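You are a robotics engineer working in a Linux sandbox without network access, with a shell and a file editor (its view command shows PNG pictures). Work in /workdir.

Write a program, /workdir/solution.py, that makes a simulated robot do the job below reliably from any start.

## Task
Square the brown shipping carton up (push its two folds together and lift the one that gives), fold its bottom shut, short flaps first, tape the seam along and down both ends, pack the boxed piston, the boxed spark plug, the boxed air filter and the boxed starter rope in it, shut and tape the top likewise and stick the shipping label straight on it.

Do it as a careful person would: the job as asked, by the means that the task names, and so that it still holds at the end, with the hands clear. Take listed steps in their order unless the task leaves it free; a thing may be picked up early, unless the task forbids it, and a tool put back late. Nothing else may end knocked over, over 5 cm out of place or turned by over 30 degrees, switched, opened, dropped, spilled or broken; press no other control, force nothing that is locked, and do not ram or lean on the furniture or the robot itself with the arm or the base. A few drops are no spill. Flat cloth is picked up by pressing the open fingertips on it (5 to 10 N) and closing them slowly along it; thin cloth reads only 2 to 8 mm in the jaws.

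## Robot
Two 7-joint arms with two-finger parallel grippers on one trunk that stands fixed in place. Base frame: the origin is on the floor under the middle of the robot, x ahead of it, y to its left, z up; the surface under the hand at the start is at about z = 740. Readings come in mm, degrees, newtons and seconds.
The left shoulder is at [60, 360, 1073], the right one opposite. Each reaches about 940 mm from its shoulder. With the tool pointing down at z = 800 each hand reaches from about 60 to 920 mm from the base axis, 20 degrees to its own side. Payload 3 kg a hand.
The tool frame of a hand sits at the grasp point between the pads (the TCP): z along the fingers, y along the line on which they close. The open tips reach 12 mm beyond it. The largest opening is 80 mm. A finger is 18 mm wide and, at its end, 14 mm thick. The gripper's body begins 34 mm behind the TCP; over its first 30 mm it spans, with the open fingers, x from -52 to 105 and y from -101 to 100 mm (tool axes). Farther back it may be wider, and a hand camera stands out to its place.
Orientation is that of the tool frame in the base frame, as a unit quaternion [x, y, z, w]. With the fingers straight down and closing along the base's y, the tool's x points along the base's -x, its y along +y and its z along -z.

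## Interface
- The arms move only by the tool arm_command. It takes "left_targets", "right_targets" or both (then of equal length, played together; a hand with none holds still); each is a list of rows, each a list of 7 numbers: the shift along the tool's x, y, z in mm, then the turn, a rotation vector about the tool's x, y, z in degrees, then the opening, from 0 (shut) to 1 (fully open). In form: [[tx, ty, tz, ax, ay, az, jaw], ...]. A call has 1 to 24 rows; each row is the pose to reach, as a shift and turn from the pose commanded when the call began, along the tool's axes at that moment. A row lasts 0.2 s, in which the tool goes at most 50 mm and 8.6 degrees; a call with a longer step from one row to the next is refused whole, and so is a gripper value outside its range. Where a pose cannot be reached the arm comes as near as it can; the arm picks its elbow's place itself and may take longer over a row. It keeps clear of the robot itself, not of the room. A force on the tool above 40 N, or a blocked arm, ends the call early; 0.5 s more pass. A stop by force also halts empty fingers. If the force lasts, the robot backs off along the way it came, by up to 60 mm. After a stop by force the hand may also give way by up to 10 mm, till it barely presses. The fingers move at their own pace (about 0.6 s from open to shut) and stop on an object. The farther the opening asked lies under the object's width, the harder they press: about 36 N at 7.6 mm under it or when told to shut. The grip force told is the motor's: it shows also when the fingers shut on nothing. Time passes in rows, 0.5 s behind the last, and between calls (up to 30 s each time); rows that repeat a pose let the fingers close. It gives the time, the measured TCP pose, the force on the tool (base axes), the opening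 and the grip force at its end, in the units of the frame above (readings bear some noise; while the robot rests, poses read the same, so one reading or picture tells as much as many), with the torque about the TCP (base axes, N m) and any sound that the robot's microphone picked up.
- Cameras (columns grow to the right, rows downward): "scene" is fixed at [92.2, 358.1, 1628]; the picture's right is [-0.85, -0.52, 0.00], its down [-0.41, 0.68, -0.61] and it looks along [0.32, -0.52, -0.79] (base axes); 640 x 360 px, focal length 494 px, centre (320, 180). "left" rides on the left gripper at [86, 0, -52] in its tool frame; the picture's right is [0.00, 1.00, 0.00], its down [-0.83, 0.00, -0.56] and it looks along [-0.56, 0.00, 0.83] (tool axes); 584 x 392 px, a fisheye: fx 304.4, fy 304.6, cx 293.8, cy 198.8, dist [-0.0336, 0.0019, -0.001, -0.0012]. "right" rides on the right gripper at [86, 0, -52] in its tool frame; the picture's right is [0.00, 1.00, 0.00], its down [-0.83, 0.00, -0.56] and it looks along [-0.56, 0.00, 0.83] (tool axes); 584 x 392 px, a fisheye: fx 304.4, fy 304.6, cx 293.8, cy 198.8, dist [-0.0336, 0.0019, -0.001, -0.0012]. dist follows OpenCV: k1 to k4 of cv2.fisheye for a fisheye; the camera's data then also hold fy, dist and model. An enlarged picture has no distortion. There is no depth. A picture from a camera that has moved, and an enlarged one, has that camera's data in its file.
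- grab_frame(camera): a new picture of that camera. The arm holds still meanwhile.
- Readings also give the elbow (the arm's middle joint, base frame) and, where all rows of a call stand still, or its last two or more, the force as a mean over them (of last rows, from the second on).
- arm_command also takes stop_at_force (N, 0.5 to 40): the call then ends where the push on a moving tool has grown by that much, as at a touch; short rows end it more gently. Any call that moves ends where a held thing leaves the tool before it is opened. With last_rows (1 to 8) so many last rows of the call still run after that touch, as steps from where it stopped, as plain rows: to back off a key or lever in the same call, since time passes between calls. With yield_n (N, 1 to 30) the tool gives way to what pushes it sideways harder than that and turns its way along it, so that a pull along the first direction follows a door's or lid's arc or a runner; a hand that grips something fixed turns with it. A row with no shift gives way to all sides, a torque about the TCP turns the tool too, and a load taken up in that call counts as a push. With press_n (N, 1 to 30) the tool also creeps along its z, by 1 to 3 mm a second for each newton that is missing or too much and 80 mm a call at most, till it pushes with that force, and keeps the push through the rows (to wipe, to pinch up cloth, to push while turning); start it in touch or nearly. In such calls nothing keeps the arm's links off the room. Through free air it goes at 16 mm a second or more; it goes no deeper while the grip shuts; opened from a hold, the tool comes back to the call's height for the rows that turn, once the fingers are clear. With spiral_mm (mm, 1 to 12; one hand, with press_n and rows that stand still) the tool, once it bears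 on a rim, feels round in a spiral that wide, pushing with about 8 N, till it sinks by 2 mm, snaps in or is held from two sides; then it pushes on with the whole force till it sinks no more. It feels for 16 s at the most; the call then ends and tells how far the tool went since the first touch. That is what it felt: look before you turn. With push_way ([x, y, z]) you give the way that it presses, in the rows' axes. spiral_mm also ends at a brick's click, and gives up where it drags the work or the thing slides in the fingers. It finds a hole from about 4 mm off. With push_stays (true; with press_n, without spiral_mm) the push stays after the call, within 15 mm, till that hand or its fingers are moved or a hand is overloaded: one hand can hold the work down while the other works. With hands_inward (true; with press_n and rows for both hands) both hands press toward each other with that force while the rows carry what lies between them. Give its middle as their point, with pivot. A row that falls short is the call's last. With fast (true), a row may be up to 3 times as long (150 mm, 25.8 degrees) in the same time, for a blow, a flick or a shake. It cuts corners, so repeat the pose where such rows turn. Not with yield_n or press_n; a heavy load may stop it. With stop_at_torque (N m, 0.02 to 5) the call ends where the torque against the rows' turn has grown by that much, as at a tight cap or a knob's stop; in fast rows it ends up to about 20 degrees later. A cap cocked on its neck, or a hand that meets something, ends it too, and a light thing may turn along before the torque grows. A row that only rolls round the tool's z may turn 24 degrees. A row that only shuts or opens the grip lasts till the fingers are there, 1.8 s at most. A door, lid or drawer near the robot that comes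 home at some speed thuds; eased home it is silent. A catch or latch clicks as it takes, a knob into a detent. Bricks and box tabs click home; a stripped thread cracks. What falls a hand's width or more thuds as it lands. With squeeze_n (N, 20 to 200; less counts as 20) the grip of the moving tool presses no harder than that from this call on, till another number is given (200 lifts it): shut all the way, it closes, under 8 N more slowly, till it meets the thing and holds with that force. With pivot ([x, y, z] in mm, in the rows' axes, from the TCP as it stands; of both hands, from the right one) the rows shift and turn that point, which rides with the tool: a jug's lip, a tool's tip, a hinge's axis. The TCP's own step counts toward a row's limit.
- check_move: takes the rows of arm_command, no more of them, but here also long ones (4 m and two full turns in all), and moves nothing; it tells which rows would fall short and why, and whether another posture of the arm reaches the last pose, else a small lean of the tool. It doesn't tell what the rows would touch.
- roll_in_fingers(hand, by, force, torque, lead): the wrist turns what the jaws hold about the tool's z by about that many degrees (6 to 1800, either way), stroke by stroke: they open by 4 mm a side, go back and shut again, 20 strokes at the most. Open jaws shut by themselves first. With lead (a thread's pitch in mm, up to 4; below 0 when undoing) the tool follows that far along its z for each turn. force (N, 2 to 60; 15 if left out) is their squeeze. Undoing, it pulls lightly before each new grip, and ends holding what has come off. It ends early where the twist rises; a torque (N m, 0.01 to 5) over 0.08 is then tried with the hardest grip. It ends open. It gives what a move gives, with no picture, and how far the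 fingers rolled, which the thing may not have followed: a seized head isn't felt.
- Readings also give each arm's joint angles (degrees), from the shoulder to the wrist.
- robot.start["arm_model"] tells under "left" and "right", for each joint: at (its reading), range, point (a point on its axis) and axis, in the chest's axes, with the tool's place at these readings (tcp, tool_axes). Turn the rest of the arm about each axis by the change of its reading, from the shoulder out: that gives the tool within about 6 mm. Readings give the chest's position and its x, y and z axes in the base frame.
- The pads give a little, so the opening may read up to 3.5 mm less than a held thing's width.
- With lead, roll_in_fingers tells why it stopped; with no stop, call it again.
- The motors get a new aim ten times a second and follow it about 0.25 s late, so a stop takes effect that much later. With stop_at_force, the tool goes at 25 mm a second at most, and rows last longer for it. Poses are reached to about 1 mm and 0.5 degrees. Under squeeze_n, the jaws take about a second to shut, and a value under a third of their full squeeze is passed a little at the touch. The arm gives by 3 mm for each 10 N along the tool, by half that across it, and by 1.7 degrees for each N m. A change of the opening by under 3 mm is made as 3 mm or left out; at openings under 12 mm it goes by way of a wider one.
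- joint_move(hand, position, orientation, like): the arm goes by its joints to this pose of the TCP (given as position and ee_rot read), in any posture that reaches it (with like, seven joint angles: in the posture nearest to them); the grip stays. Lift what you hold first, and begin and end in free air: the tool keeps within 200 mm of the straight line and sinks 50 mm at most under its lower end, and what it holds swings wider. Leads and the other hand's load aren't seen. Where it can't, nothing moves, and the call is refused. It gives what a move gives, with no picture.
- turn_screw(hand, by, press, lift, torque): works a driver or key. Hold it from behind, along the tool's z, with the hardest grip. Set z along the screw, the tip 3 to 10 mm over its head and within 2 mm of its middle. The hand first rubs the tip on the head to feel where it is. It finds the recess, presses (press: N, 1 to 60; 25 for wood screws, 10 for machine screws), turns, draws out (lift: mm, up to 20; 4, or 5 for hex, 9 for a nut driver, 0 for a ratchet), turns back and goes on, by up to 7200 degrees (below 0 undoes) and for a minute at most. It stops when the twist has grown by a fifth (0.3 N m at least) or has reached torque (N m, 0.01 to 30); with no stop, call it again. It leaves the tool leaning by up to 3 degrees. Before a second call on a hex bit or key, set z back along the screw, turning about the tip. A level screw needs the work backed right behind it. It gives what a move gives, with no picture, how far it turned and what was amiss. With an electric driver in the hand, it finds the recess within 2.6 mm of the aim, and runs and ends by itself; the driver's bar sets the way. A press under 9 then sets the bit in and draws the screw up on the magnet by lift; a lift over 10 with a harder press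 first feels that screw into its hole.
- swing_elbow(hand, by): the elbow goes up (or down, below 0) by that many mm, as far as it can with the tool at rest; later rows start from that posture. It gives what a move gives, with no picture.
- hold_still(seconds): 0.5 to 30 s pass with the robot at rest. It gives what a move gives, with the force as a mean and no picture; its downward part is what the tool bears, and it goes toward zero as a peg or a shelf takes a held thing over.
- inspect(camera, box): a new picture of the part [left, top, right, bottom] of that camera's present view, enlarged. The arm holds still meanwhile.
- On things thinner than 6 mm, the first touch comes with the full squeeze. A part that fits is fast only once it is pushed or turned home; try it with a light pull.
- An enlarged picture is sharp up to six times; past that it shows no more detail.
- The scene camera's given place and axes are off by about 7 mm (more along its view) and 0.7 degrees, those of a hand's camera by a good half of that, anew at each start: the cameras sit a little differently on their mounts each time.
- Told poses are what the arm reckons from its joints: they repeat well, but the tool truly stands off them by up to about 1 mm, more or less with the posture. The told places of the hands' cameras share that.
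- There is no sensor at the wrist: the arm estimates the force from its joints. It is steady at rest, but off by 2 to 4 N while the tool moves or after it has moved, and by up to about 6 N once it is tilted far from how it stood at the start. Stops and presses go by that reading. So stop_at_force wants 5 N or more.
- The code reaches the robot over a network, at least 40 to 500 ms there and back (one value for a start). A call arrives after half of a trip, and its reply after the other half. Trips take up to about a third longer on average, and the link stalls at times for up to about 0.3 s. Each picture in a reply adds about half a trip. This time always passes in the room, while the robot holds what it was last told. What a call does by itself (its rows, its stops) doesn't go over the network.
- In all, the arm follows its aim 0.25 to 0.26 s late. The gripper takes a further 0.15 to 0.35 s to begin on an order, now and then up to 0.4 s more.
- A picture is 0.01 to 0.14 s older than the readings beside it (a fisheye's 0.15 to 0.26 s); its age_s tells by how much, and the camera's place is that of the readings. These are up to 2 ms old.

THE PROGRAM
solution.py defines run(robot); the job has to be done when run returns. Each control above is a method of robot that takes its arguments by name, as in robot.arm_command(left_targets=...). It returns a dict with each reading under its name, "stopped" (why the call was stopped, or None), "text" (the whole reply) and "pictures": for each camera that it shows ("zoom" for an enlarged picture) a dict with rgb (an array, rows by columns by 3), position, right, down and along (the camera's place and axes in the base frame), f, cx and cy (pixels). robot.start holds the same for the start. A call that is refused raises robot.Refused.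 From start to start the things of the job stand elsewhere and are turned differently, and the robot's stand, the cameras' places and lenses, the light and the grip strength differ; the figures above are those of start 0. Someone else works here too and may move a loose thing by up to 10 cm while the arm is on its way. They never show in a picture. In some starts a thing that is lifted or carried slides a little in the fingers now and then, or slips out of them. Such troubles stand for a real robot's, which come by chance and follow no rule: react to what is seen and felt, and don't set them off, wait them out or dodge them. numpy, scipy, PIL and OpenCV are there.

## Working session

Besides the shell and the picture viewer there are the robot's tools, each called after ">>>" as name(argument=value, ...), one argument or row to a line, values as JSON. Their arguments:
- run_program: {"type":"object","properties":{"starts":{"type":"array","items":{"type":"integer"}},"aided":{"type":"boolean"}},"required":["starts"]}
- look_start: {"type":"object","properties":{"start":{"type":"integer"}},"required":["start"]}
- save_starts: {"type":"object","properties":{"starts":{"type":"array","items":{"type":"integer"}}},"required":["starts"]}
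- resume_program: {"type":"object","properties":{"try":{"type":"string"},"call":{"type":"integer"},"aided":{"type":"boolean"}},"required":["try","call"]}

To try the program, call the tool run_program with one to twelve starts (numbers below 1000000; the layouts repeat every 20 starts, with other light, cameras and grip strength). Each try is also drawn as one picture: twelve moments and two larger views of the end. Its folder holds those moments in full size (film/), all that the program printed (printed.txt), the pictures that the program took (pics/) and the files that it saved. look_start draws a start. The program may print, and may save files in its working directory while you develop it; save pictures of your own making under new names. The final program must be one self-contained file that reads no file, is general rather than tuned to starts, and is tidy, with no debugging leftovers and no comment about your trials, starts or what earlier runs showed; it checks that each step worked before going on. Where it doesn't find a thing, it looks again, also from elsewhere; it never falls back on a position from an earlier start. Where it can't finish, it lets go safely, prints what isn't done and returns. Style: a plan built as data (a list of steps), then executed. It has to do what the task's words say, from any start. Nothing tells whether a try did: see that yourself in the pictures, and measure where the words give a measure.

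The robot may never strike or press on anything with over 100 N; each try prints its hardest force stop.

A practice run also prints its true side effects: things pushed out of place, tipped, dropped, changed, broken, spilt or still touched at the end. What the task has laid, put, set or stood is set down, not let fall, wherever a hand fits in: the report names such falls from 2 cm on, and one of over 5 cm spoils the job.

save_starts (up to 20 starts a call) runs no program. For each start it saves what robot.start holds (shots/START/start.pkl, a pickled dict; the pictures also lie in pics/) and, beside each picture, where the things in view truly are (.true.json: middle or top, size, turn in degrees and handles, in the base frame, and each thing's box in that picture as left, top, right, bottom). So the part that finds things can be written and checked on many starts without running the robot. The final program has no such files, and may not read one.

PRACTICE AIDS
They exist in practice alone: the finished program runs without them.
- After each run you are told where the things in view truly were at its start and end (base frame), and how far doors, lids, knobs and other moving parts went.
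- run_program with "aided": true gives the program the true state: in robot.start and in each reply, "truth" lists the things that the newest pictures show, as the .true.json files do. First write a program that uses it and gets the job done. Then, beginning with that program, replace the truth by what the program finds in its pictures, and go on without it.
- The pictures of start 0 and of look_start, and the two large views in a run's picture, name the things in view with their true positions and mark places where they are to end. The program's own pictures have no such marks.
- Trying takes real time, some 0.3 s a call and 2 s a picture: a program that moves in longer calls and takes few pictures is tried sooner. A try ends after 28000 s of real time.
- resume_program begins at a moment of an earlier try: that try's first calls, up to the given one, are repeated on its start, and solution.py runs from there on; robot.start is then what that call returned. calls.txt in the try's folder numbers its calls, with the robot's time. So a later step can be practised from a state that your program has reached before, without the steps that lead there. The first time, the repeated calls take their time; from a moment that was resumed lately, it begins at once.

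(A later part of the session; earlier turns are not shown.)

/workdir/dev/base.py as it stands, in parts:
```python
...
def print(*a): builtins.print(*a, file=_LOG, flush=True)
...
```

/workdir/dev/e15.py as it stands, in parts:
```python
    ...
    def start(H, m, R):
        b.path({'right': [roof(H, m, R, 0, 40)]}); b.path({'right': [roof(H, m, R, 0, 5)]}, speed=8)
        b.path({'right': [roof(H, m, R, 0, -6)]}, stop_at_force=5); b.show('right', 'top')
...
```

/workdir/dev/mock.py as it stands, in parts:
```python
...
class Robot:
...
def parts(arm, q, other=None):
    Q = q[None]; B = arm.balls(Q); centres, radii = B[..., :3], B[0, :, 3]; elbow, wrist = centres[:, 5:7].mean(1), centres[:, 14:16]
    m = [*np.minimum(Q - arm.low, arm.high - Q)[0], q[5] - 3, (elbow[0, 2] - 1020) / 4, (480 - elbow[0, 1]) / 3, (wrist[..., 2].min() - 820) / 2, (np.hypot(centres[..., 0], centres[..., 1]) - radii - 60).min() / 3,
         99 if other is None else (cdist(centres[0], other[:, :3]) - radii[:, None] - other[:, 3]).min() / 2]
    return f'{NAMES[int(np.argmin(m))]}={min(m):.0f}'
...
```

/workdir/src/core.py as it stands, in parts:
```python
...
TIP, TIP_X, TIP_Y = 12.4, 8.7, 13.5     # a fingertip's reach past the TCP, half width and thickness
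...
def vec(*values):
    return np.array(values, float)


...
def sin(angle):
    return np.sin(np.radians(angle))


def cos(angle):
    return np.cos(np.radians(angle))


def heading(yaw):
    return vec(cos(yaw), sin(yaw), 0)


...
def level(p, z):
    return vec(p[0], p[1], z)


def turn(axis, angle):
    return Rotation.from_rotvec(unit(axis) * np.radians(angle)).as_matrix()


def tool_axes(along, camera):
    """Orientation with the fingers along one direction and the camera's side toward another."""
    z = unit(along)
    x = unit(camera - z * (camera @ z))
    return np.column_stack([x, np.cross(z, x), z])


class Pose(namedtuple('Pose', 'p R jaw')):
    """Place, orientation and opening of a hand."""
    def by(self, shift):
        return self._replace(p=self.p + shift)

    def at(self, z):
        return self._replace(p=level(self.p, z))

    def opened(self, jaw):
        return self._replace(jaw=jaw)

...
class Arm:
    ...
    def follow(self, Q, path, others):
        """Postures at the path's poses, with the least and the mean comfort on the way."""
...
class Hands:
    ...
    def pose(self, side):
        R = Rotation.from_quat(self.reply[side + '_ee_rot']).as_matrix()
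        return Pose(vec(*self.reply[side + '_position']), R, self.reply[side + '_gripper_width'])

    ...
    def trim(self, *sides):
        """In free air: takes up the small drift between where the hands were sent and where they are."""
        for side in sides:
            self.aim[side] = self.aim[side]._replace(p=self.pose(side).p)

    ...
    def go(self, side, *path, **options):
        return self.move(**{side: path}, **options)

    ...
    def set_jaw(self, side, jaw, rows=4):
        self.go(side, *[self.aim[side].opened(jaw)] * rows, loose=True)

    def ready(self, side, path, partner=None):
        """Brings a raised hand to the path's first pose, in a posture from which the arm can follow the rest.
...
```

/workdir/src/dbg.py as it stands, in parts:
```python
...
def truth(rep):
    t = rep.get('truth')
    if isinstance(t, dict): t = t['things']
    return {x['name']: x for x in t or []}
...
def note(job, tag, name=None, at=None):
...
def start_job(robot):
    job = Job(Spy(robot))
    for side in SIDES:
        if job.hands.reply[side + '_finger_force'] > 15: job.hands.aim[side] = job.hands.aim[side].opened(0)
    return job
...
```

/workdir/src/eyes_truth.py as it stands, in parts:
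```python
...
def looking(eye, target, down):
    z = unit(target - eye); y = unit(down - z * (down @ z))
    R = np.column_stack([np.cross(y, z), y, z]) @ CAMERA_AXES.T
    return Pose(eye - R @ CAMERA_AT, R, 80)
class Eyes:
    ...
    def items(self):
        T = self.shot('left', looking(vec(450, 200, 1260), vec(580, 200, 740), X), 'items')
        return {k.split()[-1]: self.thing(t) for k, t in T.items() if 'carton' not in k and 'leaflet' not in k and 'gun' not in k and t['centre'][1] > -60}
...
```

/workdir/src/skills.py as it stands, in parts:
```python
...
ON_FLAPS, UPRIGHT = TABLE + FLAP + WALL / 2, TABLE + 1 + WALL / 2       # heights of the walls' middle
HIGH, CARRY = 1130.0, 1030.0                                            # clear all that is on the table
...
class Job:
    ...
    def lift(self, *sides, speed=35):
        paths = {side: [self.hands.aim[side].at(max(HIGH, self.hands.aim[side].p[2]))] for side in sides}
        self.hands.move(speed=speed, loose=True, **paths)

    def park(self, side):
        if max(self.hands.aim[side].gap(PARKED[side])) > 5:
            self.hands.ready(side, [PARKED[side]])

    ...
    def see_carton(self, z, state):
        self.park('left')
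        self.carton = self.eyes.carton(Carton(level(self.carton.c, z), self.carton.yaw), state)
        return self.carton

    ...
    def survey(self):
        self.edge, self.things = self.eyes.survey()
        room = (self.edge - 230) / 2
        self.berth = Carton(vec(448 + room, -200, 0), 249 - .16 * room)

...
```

View /workdir/tmp/a.png

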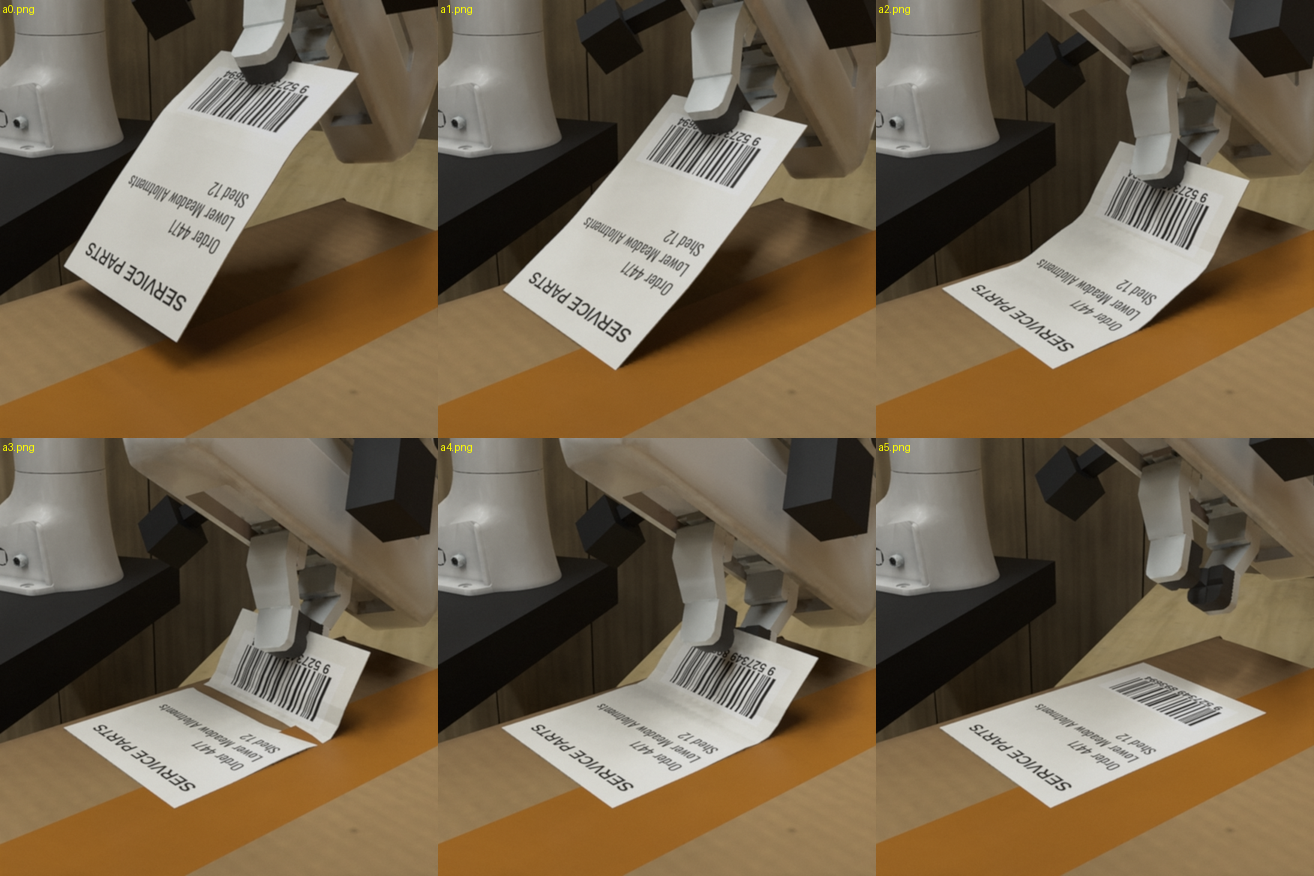

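```bash
cd /workdir
cat >> src/skills.py <<'E'

    # ------------------------------------------------------------ label

    @staticmethod
    def pinching(bend, forward, tilt, jaw=0, back=0):
        """The left hand on the label's end, which rises by tilt from where it bends."""
        R = tool_axes(forward * cos(tilt) - Z * sin(tilt), np.cross(forward, Z))
        tips = bend - (22 + back) * R[:, 2]
        R = turn(Z * cos(tilt) + forward * sin(tilt), 20) @ R
        return Pose(tips - TIP * R[:, 2], R, jaw)

    def lay_label(self):
        hands = self.hands
        carton = self.see_carton(UPRIGHT, 'shut')
        self.park('right')
        label = self.eyes.label()
        forward = heading(label.yaw + 90)
        pinch = self.pinching(label.c - 19 * forward, forward, 35, 56)
        before, off = pinch.by(-50 * forward), pinch.opened(0).by(200 * Z - 30 * forward)
        hands.ready('left', [before.by(200 * Z), before, pinch, off])
        hands.go('left', before, speed=25)
        hands.trim('left')
        hands.go('left', pinch, speed=8)
        hands.set_jaw('left', 0, 6)
        hands.go('left', pinch.opened(0).by(35 * Z - 15 * forward), speed=4, loose=True)
        hands.go('left', off, speed=20, loose=True)
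        far_end = carton.top - 43 * carton.across + 57 * carton.along

        def laying(slope, tilt, lift=0, jaw=0, back=0):
            return self.pinching(far_end + 76 * (Z * sin(slope) - carton.along * cos(slope)) + lift * Z, carton.along, tilt, jaw, back)

        hands.ready('left', [laying(47, 35, 90), laying(47, 35), laying(0, 58), laying(0, 58, 120)])
        hands.go('left', laying(47, 35, 10), speed=10, loose=True)
        hands.trim('left')
        hands.go('left', laying(47, 35, -1), laying(35, 41), laying(25, 47), laying(12, 54), laying(0, 58, 2.5), speed=4, loose=True)
        hands.set_jaw('left', 16)
        hands.go('left', laying(0, 58, 2.5, 16, 30), speed=3, loose=True)
        hands.go('left', laying(0, 58, 120, 16, 30), speed=20)
        note(self, 'laid')

    def press_label(self):
        hands = self.hands
        carton = self.see_carton(UPRIGHT, 'shut')
        spots = [Pose(carton.top - 43 * carton.across + l * carton.along + TIP * Z, tool_axes(-Z, carton.along), 24) for l in (38, 0, -38)]
        hands.ready('right', [spots[0].at(HIGH), *spots])
        for spot in spots:
            hands.go('right', spot.by(12 * Z), speed=30)
            hands.go('right', spot.by(-12 * Z), touch=10)
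            note(self, 'dab')
            hands.go('right', *[hands.aim['right']] * 3, spot.by(12 * Z), speed=8)
        self.lift('right')
E
cat > tmp/plan.py <<'E'
def bear(self, pose, normal, force, unloaded):
    off = -normal * (3 if abs(normal[2]) < .5 else 0)
    self.hands.go('right', pose.by(off)); return off
Job.bear = bear
def seal(z): return [('fold_short_flaps', z), ('fold_long_flaps', z), ('see_carton', z, 'longs'), ('take_gun',), ('hold_shut',), ('tape',), ('park', 'left'), ('put_gun_back',)]
STEPS=[('survey',), ('make_room',), ('square_up',), ('stand_up',)] + seal(ON_FLAPS) + [('turn_upright',)] + seal(UPRIGHT) + [('lay_label',), ('press_label',)]
E
cat > tmp/r.py <<'E'
def run(robot):
    job = start_job(robot); h = job.hands; out = {}
    for tag, side, eye, target in [('r0', 'right', vec(430, -450, 1260), vec(560, -450, 740)), ('r1', 'right', vec(430, -200, 1260), vec(560, -200, 740)),
                                   ('r2', 'right', vec(480, -480, 1120), vec(560, -480, 740)),
                                   ('l0', 'left', vec(450, 200, 1260), vec(580, 200, 740)), ('l1', 'left', vec(560, 180, 1120), vec(620, 180, 740))]:
        h.ready(side, [looking(eye, target, X)])
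        rep = h.robot.grab_frame(camera=side); out[tag] = (rep['pictures'][side], truth(rep), h.pose(side)._asdict())
    out['scene'] = (robot.start['pictures']['scene'], truth(robot.start), None)
    pickle.dump(out, open('survey.pkl', 'wb'))
E
src/mk eyes_truth.py tmp/r.py; dev/mall
```

```text
ok
0 e230 t183 [ 421. -217.]271>[30. 30.]271 fold_short_f[l32 r15 a212 f161 r:gunB129 j2] !!out of reach @crease_flap,go,move
1 e280 t683 [ 385. -178.]280>[  0. -30.]272 tape[l17 r22 a3 f86 l:rope226 j0] turn_upright[l20 r5 a240 f62 l:rope17 j2] hold_shut[l13 r29 a49 f2 r:rope156 j2] tape[l6 r17 a3 f9 r:rope163 j0] lay_label[l19 r37 a245 f101 l:filter-3 j3]
2 e230 t686 [ 413. -197.]279>[45.  0.]266 tape[l7 r17 a3 f76 l:piston210 j0] turn_upright[l14 r5 a235 f49 r:gunB28 j2] hold_shut[l11 r32 a50 f0 r:feeder151 j2] tape[l6 r18 a3 f6 l:piston156 j0] lay_label[l15 r37 a243 f63 l:rope-2 j3]
3 e330 t690 [ 517. -138.]278>[-75. -15.]260 tape[l15 r24 a3 f95 l:rope261 j0] tape[l6 r16 a3 f17 l:rope210 j0] lay_label[l22 r37 a249 f152 l:filter-6 j3]
4 e330 t651 [ 579. -206.]263>[0. 0.]263 square_up[l16 r15 a138 f58 r:gunB1 j0] tape[l16 r24 a3 f95 r:feeder198 j0] tape[l6 r16 a3 f17 l:piston139 j0] lay_label[l22 r36 a249 f121 l:label0 j3]
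5 e230 t182 [ 390. -152.]270>[45.  0.]272 square_up[l14 r21 a64 f122 l:piston4 j1] fold_short_f[l32 r15 a212 f161 r:gunB98 j2] !!out of reach @crease_flap,go,move
6 e330 t691 [ 561. -156.]350>[-60. -45.]254 make_room[l31 r23 a54 f-24 r:gunB32 j1] square_up[l17 r22 a133 f103 r:gunB3 j0] tape[l17 r24 a3 f95 l:piston198 j0] tape[l6 r16 a3 f17 l:piston140 j0] lay_label[l22 r37 a249 f112 l:rope-2 j3]
7 e380 t682 [ 630. -130.]270>[-15.   0.]270 tape[l9 r26 a3 f102 r:feeder265 j0] tape[l5 r19 a3 f32 r:feeder194 j0] lay_label[l23 r37 a255 f114 l:label0 j3]
8 e280 t657 [ 471. -199.]262>[0. 0.]262 square_up[l21 r21 a77 f112 r:gunB3 j2] tape[l17 r22 a3 f86 r:feeder210 j0] turn_upright[l20 r5 a240 f62 l:label27 j2] hold_shut[l13 r29 a49 f2 r:label147 j2] tape[l6 r17 a3 f9 r:label154 j0] lay_label[l19 r36 a245 f49 l:
9 e380 t687 [ 561. -173.]241>[0. 0.]254 tape[l13 r26 a3 f102 r:label192 j0] tape[l5 r19 a3 f32 r:label132 j0] lay_label[l19 r36 a253 f-9 l:label0 j3]
10 e280 t658 [ 476. -167.]258>[0. 0.]258 tape[l17 r22 a3 f86 r:label182 j0] turn_upright[l20 r5 a240 f62 r:gunB28 j2] hold_shut[l14 r29 a49 f2 r:label109 j2] tape[l6 r17 a3 f9 r:label116 j0] lay_label[l19 r37 a245 f37 l:label0 j3]
11 e380 t685 [568. -65.]287>[-15. -15.]272 tape[l14 r26 a3 f102 r:piston207 j0] tape[l5 r19 a3 f32 r:piston141 j0] lay_label[l20 r36 a255 f181 l:label0 j3]
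12 e330 t682 [ 565. -184.]297>[0. 0.]278 tape[l14 r24 a3 f95 r:feeder229 j0] tape[l6 r16 a3 f17 r:feeder164 j0] lay_label[l22 r36 a249 f62 l:label0 j3]
13 e330 t654 [ 580. -180.]270>[0. 0.]270 tape[l15 r24 a3 f95 r:feeder232 j0] tape[l6 r16 a3 f17 r:feeder162 j0] lay_label[l22 r36 a249 f103 l:rope-0 j3]
14 e380 t681 [ 663. -184.]266>[-45.   0.]266 tape[l14 r26 a3 f102 l:rope238 j0] tape[l5 r19 a3 f32 l:rope181 j0] lay_label[l23 r36 a255 f79 l:label0 j3]
15 e380 t655 [ 539. -165.]257>[0. 0.]257 tape[l9 r26 a3 f102 l:rope242 j0] tape[l5 r19 a3 f32 r:feeder178 j0] lay_label[l23 r36 a255 f79 l:label0 j3]
16 e280 t683 [ 422. -222.]265>[45. 30.]265 tape[l17 r22 a3 f86 r:feeder185 j0] turn_upright[l20 r5 a240 f62 l:label28 j2] hold_shut[l13 r29 a49 f2 r:feeder112 j2] tape[l6 r17 a3 f9 r:feeder120 j0] lay_label[l19 r37 a245 f34 l:label0 j3]
17 e330 t684 [ 494. -177.]276>[0. 0.]260 tape[l14 r24 a3 f95 r:feeder201 j0] tape[l6 r16 a3 f17 r:feeder143 j0] lay_label[l22 r36 a249 f135 l:piston-3 j3]
18 e380 t685 [ 565. -215.]282>[30.  0.]278 square_up[l22 r17 a102 f91 r:gunB-6 j1] tape[l14 r26 a3 f102 l:piston184 j0] tape[l5 r19 a3 f32 l:piston119 j0] lay_label[l23 r36 a255 f131 l:rope-2 j3]
19 e380 t684 [ 600. -174.]253>[-15. -15.]272 tape[l14 r26 a3 f102 r:feeder226 j0] tape[l5 r19 a3 f32 r:feeder160 j0] lay_label[l23 r36 a255 f175 l:piston-10 j3]
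```

```bash
cd /workdir && cat > tmp/s7.py <<'E'
import sys; sys.argv = sys.argv[:1]
exec(open('/workdir/dev/mock.py').read())
r = Robot(3)
for side, k in (('right', -1), ('left', 1)):
  arm = r.arms[side]
  for e in ((480, 330, 1130), (500, 200, 1130), (520, 280, 1130)):
    for mid in (0, -20, -40):
      eye = vec(e[0], k * e[1], e[2]); a = looking(vec(440, k * 200, 1260), vec(560, k * 200, 740), X)
      path = [r.pose(side), a] + [looking(eye, level(eye, 740), heading(k * (mid + y))) for y in (0, 60, 0, -60, 0)] + [a]
      tr, m, _ = arm.follow(r.Q[side][None], path, [None] * 8); print(side, e, mid, m, [parts(arm, q) for q in tr[0]], path[3].p)
E
OMP_NUM_THREADS=1 python3 tmp/s7.py | cut -c1-200
```

```text
right (480, 330, 1130) 0 [38.] ['q4=57', 'mast=67', 'q4=64', 'q4=47', 'q4=64', 'q4=51', 'q4=64', 'mast=67'] [ 501. -366. 1039.]
right (480, 330, 1130) -20 [38.] ['q4=57', 'mast=67', 'q4=63', 'q4=56', 'q4=63', 'q4=42', 'q4=63', 'mast=67'] [ 512. -357. 1039.]
right (480, 330, 1130) -40 [32.] ['q4=57', 'mast=67', 'q4=58', 'q4=61', 'q4=58', 'q4=32', 'q4=58', 'mast=67'] [ 519. -344. 1039.]
right (500, 200, 1130) 0 [38.] ['q4=57', 'mast=67', 'q4=73', 'q4=48', 'q4=73', 'mast=64', 'q4=73', 'mast=67'] [ 521. -236. 1039.]
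right (500, 200, 1130) -20 [38.] ['q4=57', 'mast=67', 'mast=74', 'q4=59', 'mast=74', 'q4=59', 'mast=74', 'mast=67'] [ 532. -227. 1039.]
right (500, 200, 1130) -40 [38.] ['q4=57', 'mast=67', 'mast=69', 'q4=67', 'mast=69', 'q4=48', 'mast=69', 'mast=67'] [ 539. -214. 1039.]
right (520, 280, 1130) 0 [38.] ['q4=57', 'mast=67', 'q4=75', 'q4=53', 'q4=75', 'q4=63', 'q4=75', 'mast=67'] [ 541. -316. 1039.]
right (520, 280, 1130) -20 [38.] ['q4=57', 'mast=67', 'q4=75', 'q4=63', 'q4=75', 'q4=53', 'q4=75', 'mast=67'] [ 552. -307. 1039.]
right (520, 280, 1130) -40 [38.] ['q4=57', 'mast=67', 'q4=70', 'q4=70', 'q4=70', 'q4=42', 'q4=70', 'mast=67'] [ 559. -294. 1039.]
left (480, 330, 1130) 0 [34.] ['q4=34', 'wall=47', 'wall=41', 'wall=35', 'wall=41', 'wall=49', 'wall=41', 'wall=47'] [ 501.  366. 1039.]
left (480, 330, 1130) -20 [34.] ['q4=34', 'wall=47', 'wall=45', 'wall=36', 'wall=45', 'q4=42', 'wall=45', 'wall=47'] [ 512.  357. 1039.]
left (480, 330, 1130) -40 [31.] ['q4=34', 'wall=47', 'wall=47', 'wall=38', 'wall=47', 'q4=31', 'wall=47', 'wall=47'] [ 519.  344. 1039.]
left (500, 200, 1130) 0 [34.] ['q4=34', 'wall=47', 'wall=50', 'wall=42', 'wall=50', 'wall=59', 'wall=50', 'wall=47'] [ 521.  236. 1039.]
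left (500, 200, 1130) -20 [34.] ['q4=34', 'wall=47', 'wall=54', 'wall=43', 'wall=54', 'wall=58', 'wall=54', 'wall=47'] [ 532.  227. 1039.]
left (500, 200, 1130) -40 [34.] ['q4=34', 'wall=47', 'wall=58', 'wall=46', 'wall=58', 'q4=48', 'wall=57', 'wall=47'] [ 539.  214. 1039.]
left (520, 280, 1130) 0 [34.] ['q4=34', 'wall=47', 'wall=44', 'wall=37', 'wall=44', 'wall=53', 'wall=44', 'wall=47'] [ 541.  316. 1039.]
left (520, 280, 1130) -20 [34.] ['q4=34', 'wall=47', 'wall=48', 'wall=38', 'wall=48', 'wall=52', 'wall=48', 'wall=47'] [ 552.  307. 1039.]
left (520, 280, 1130) -40 [34.] ['q4=34', 'wall=47', 'wall=51', 'wall=41', 'wall=51', 'q4=42', 'wall=51', 'wall=47'] [ 559.  294. 1039.]
```

```bash
cd /workdir && cat > tmp/r.py <<'E'
def run(robot):
    job = start_job(robot); h = job.hands; out = {}
    for side, k in (('right', -1), ('left', 1)):
        eye = vec(500, k * 280, 1130)
        views = [('c0', looking(eye, level(eye, 740), heading(70))), ('c1', looking(eye, level(eye, 740), heading(-70))), ('w', looking(vec(440, k * 200, 1260), vec(560, k * 200, 740), X)),
                 ('n', looking(vec(470, -490, 1130), vec(540, -490, 740), X) if k < 0 else looking(vec(580, 170, 1130), vec(660, 170, 740), X))]
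        for tag, pose in views:
            h.go(side, pose, pose)
            rep = h.robot.grab_frame(camera=side); out[side[0] + tag] = (rep['pictures'][side], truth(rep), h.pose(side)._asdict())
        h.go(side, looking(vec(300, k * 400, 1300), vec(0, k * 400, 740), X))
    out['scene'] = (robot.start['pictures']['scene'], truth(robot.start), None)
    pickle.dump(out, open('survey.pkl', 'wb'))
E
sed -i '/h.go(side, looking(vec(300/d' tmp/r.py; python3 - <<'E'
s=open('/workdir/tmp/r.py').read()
s=s.replace("    out['scene']","        h.go(side, Pose(vec(430, k * 420, 1200), tool_axes(-Z, X * -1), 80))\n    out['scene']")
open('/workdir/tmp/r.py','w').write(s)
E
src/mk eyes_truth.py tmp/r.py
```

```text
ok
```

>>> run_program(
  starts=[100,101],
  aided=true,
)

```text
start 100: the program ran to its end; ended at 34 s after 18 calls; force stops 0; side effects: none; picture: runs/054_start100/film.png
truly, at the start (base frame, mm): brown shipping carton middle [420.0, -133.0, 742.0], turned -89.0 degrees; boxed piston middle [419.0, 200.0, 768.0], turned -29.0 degrees; brown shipping carton inside top [375.0, -134.0, 828.0], turned -89.0 degrees; boxed spark plug middle [393.0, 297.0, 753.0], turned 90.0 degrees; boxed air filter middle [530.0, 92.0, 757.0], turned 147.0 degrees; boxed starter rope middle [361.0, 101.0, 755.0], turned -157.0 degrees; shipping label middle [646.0, 185.0, 815.0], turned -99.0 degrees; label feeder middle [672.0, 180.0, 777.0], turned -99.0 degrees; brown shipping carton back top flap middle [518.0, -300.0, 752.0], turned to 0.0 degrees (shut 90.0, open 0.0); carton leaflet middle [779.0, -185.0, 873.0], turned -82.0 degrees; brown shipping carton front top flap middle [514.0, -130.0, 742.0], turned to 0.0 degrees (shut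 90.0, open 0.0); brown shipping carton left top flap middle [509.0, -95.0, 749.0], turned to 0.0 degrees (shut 90.0, open 0.0); brown shipping carton back wall middle [424.0, -302.0, 752.0], turned to 178.0 degrees (shut 90.0, open 0.0); brown shipping carton left wall middle [419.0, -98.0, 749.0], turned to 2.0 degrees (shut 90.0, open 0.0); brown shipping carton right wall middle [425.0, -338.0, 745.0], turned to 2.0 degrees (shut 90.0, open 0.0); brown shipping carton back bottom flap middle [330.0, -305.0, 752.0], turned to 0.0 degrees (shut 90.0, open 0.0)
truly, at the end (base frame, mm): brown shipping carton middle [420.0, -133.0, 742.0], turned -89.0 degrees; boxed piston middle [419.0, 200.0, 768.0], turned -29.0 degrees; brown shipping carton inside top [375.0, -134.0, 828.0], turned -89.0 degrees; boxed spark plug middle [393.0, 297.0, 753.0], turned 90.0 degrees; boxed air filter middle [530.0, 92.0, 757.0], turned 147.0 degrees; boxed starter rope middle [361.0, 101.0, 755.0], turned -157.0 degrees; shipping label middle [646.0, 185.0, 815.0], turned -99.0 degrees; red tape gun middle [494.0, -506.0, 769.0], turned 2.0 degrees
truly, parts that move: brown shipping carton back top flap turns from 90 (shut) to 0 (open) degrees: 0 at the start, 0 to 0 on the way, 0 at the end; brown shipping carton front top flap turns from 90 (shut) to 0 (open) degrees: 0 at the start, 0 to 0 on the way, 0 at the end; brown shipping carton left top flap turns from 90 (shut) to 0 (open) degrees: 0 at the start, 0 to 0 on the way, 0 at the end; brown shipping carton back wall turns from 90 (shut) to 0 (open) degrees: 178 at the start, 178 to 178 on the way, 178 at the end; brown shipping carton left wall turns from 90 (shut) to 0 (open) degrees: 2 at the start, 2 to 2 on the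 way, 2 at the end; brown shipping carton right wall turns from 90 (shut) to 0 (open) degrees: 2 at the start, 2 to 2 on the way, 2 at the end; brown shipping carton back bottom flap turns from 90 (shut) to 0 (open) degrees: 0 at the start, 0 to 0 on the way, 0 at the end; brown shipping carton right bottom flap turns from 90 (shut) to 0 (open) degrees: -0 at the start, -0 to -0 on the way, -0 at the end

start 101: the program ran to its end; ended at 28 s after 18 calls; force stops 0; side effects: none; picture: runs/054_start101/film.png
truly, at the start (base frame, mm): brown shipping carton middle [370.0, -94.0, 742.0], turned -80.0 degrees; boxed piston middle [414.0, 261.0, 768.0], turned 123.0 degrees; brown shipping carton inside top [326.0, -101.0, 828.0], turned -80.0 degrees; boxed spark plug middle [376.0, 151.0, 753.0], turned -75.0 degrees; boxed air filter middle [515.0, 216.0, 757.0], turned -117.0 degrees; boxed starter rope middle [550.0, 36.0, 755.0], turned -71.0 degrees; shipping label middle [659.0, 170.0, 815.0], turned -106.0 degrees; brown shipping carton back top flap middle [492.0, -244.0, 752.0], turned to 0.0 degrees (shut 90.0, open 0.0); label feeder middle [684.0, 163.0, 777.0], turned -106.0 degrees; brown shipping carton back wall middle [400.0, -261.0, 752.0], turned to 178.0 degrees (shut 90.0, open 0.0); carton leaflet middle [842.0, -188.0, 873.0], turned -92.0 degrees; brown shipping carton front top flap middle [462.0, -77.0, 742.0], turned to 0.0 degrees (shut 90.0, open 0.0); brown shipping carton left top flap middle [452.0, -43.0, 749.0], turned to 0.0 degrees (shut 90.0, open 0.0); red tape gun middle [494.0, -506.0, 769.0], turned 2.0 degrees; brown shipping carton back bottom flap middle [307.0, -277.0, 752.0], turned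 to 0.0 degrees (shut 90.0, open 0.0); brown shipping carton left wall middle [364.0, -59.0, 749.0], turned to 2.0 degrees (shut 90.0, open 0.0)
truly, at the end (base frame, mm): brown shipping carton middle [370.0, -94.0, 742.0], turned -80.0 degrees; boxed piston middle [414.0, 261.0, 768.0], turned 123.0 degrees; brown shipping carton inside top [326.0, -101.0, 828.0], turned -80.0 degrees; boxed spark plug middle [376.0, 151.0, 753.0], turned -75.0 degrees; boxed air filter middle [515.0, 216.0, 757.0], turned -117.0 degrees; boxed starter rope middle [550.0, 36.0, 755.0], turned -71.0 degrees; shipping label middle [659.0, 170.0, 815.0], turned -106.0 degrees; red tape gun middle [494.0, -506.0, 769.0], turned 2.0 degrees
truly, parts that move: brown shipping carton back top flap turns from 90 (shut) to 0 (open) degrees: 0 at the start, 0 to 0 on the way, 0 at the end; brown shipping carton back wall turns from 90 (shut) to 0 (open) degrees: 178 at the start, 178 to 178 on the way, 178 at the end; brown shipping carton front top flap turns from 90 (shut) to 0 (open) degrees: 0 at the start, 0 to 0 on the way, 0 at the end; brown shipping carton left top flap turns from 90 (shut) to 0 (open) degrees: 0 at the start, 0 to 0 on the way, 0 at the end; brown shipping carton back bottom flap turns from 90 (shut) to 0 (open) degrees: 0 at the start, 0 to 0 on the way, 0 at the end; brown shipping carton left wall turns from 90 (shut) to 0 (open) degrees: 2 at the start, 2 to 2 on the way, 2 at the end; brown shipping carton right top flap turns from 90 (shut) to 0 (open) degrees: -0 at the start, -0 to -0 on the way, -0 at the end; brown shipping carton right wall turns from 90 (shut) to 0 (open) degrees: 2 at the start, 2 to 2 on the way, 2 at the end
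```

```bash
cd /workdir; ls runs | tail -2; python3 - <<'E'
import pickle,glob,numpy as np
from PIL import Image
ims=[]
for f in sorted(glob.glob('runs/*_start10[01]/survey.pkl')):
    d=pickle.load(open(f,'rb'))
    ims.append(np.hstack([d[k][0]['rgb'] for k in ('rc0','rc1','rw','rn')])); ims.append(np.hstack([d[k][0]['rgb'] for k in ('lc0','lc1','lw','ln')]))
print({k:v for k,v in d['rw'][0].items() if k!='rgb'})
im=Image.fromarray(np.vstack(ims)); im.resize((im.width*2//3,im.height*2//3),Image.LANCZOS).save('tmp/a.png')
E
```

```text
054_start100
054_start101
{'position': array([ 439.2, -200.4, 1260. ]), 'right': array([ 2.e-04,  1.e+00, -4.e-04]), 'down': array([ 9.728e-01, -1.000e-04,  2.314e-01]), 'along': array([ 2.314e-01, -4.000e-04, -9.728e-01]), 'f': 304.4, 'cx': 293.8, 'cy': 198.8, 'fy': 304.6, 'dist': array([-0.0336,  0.0019, -0.001 , -0.0012]), 'model': 'fisheye', 'age_s': 0.209}
```

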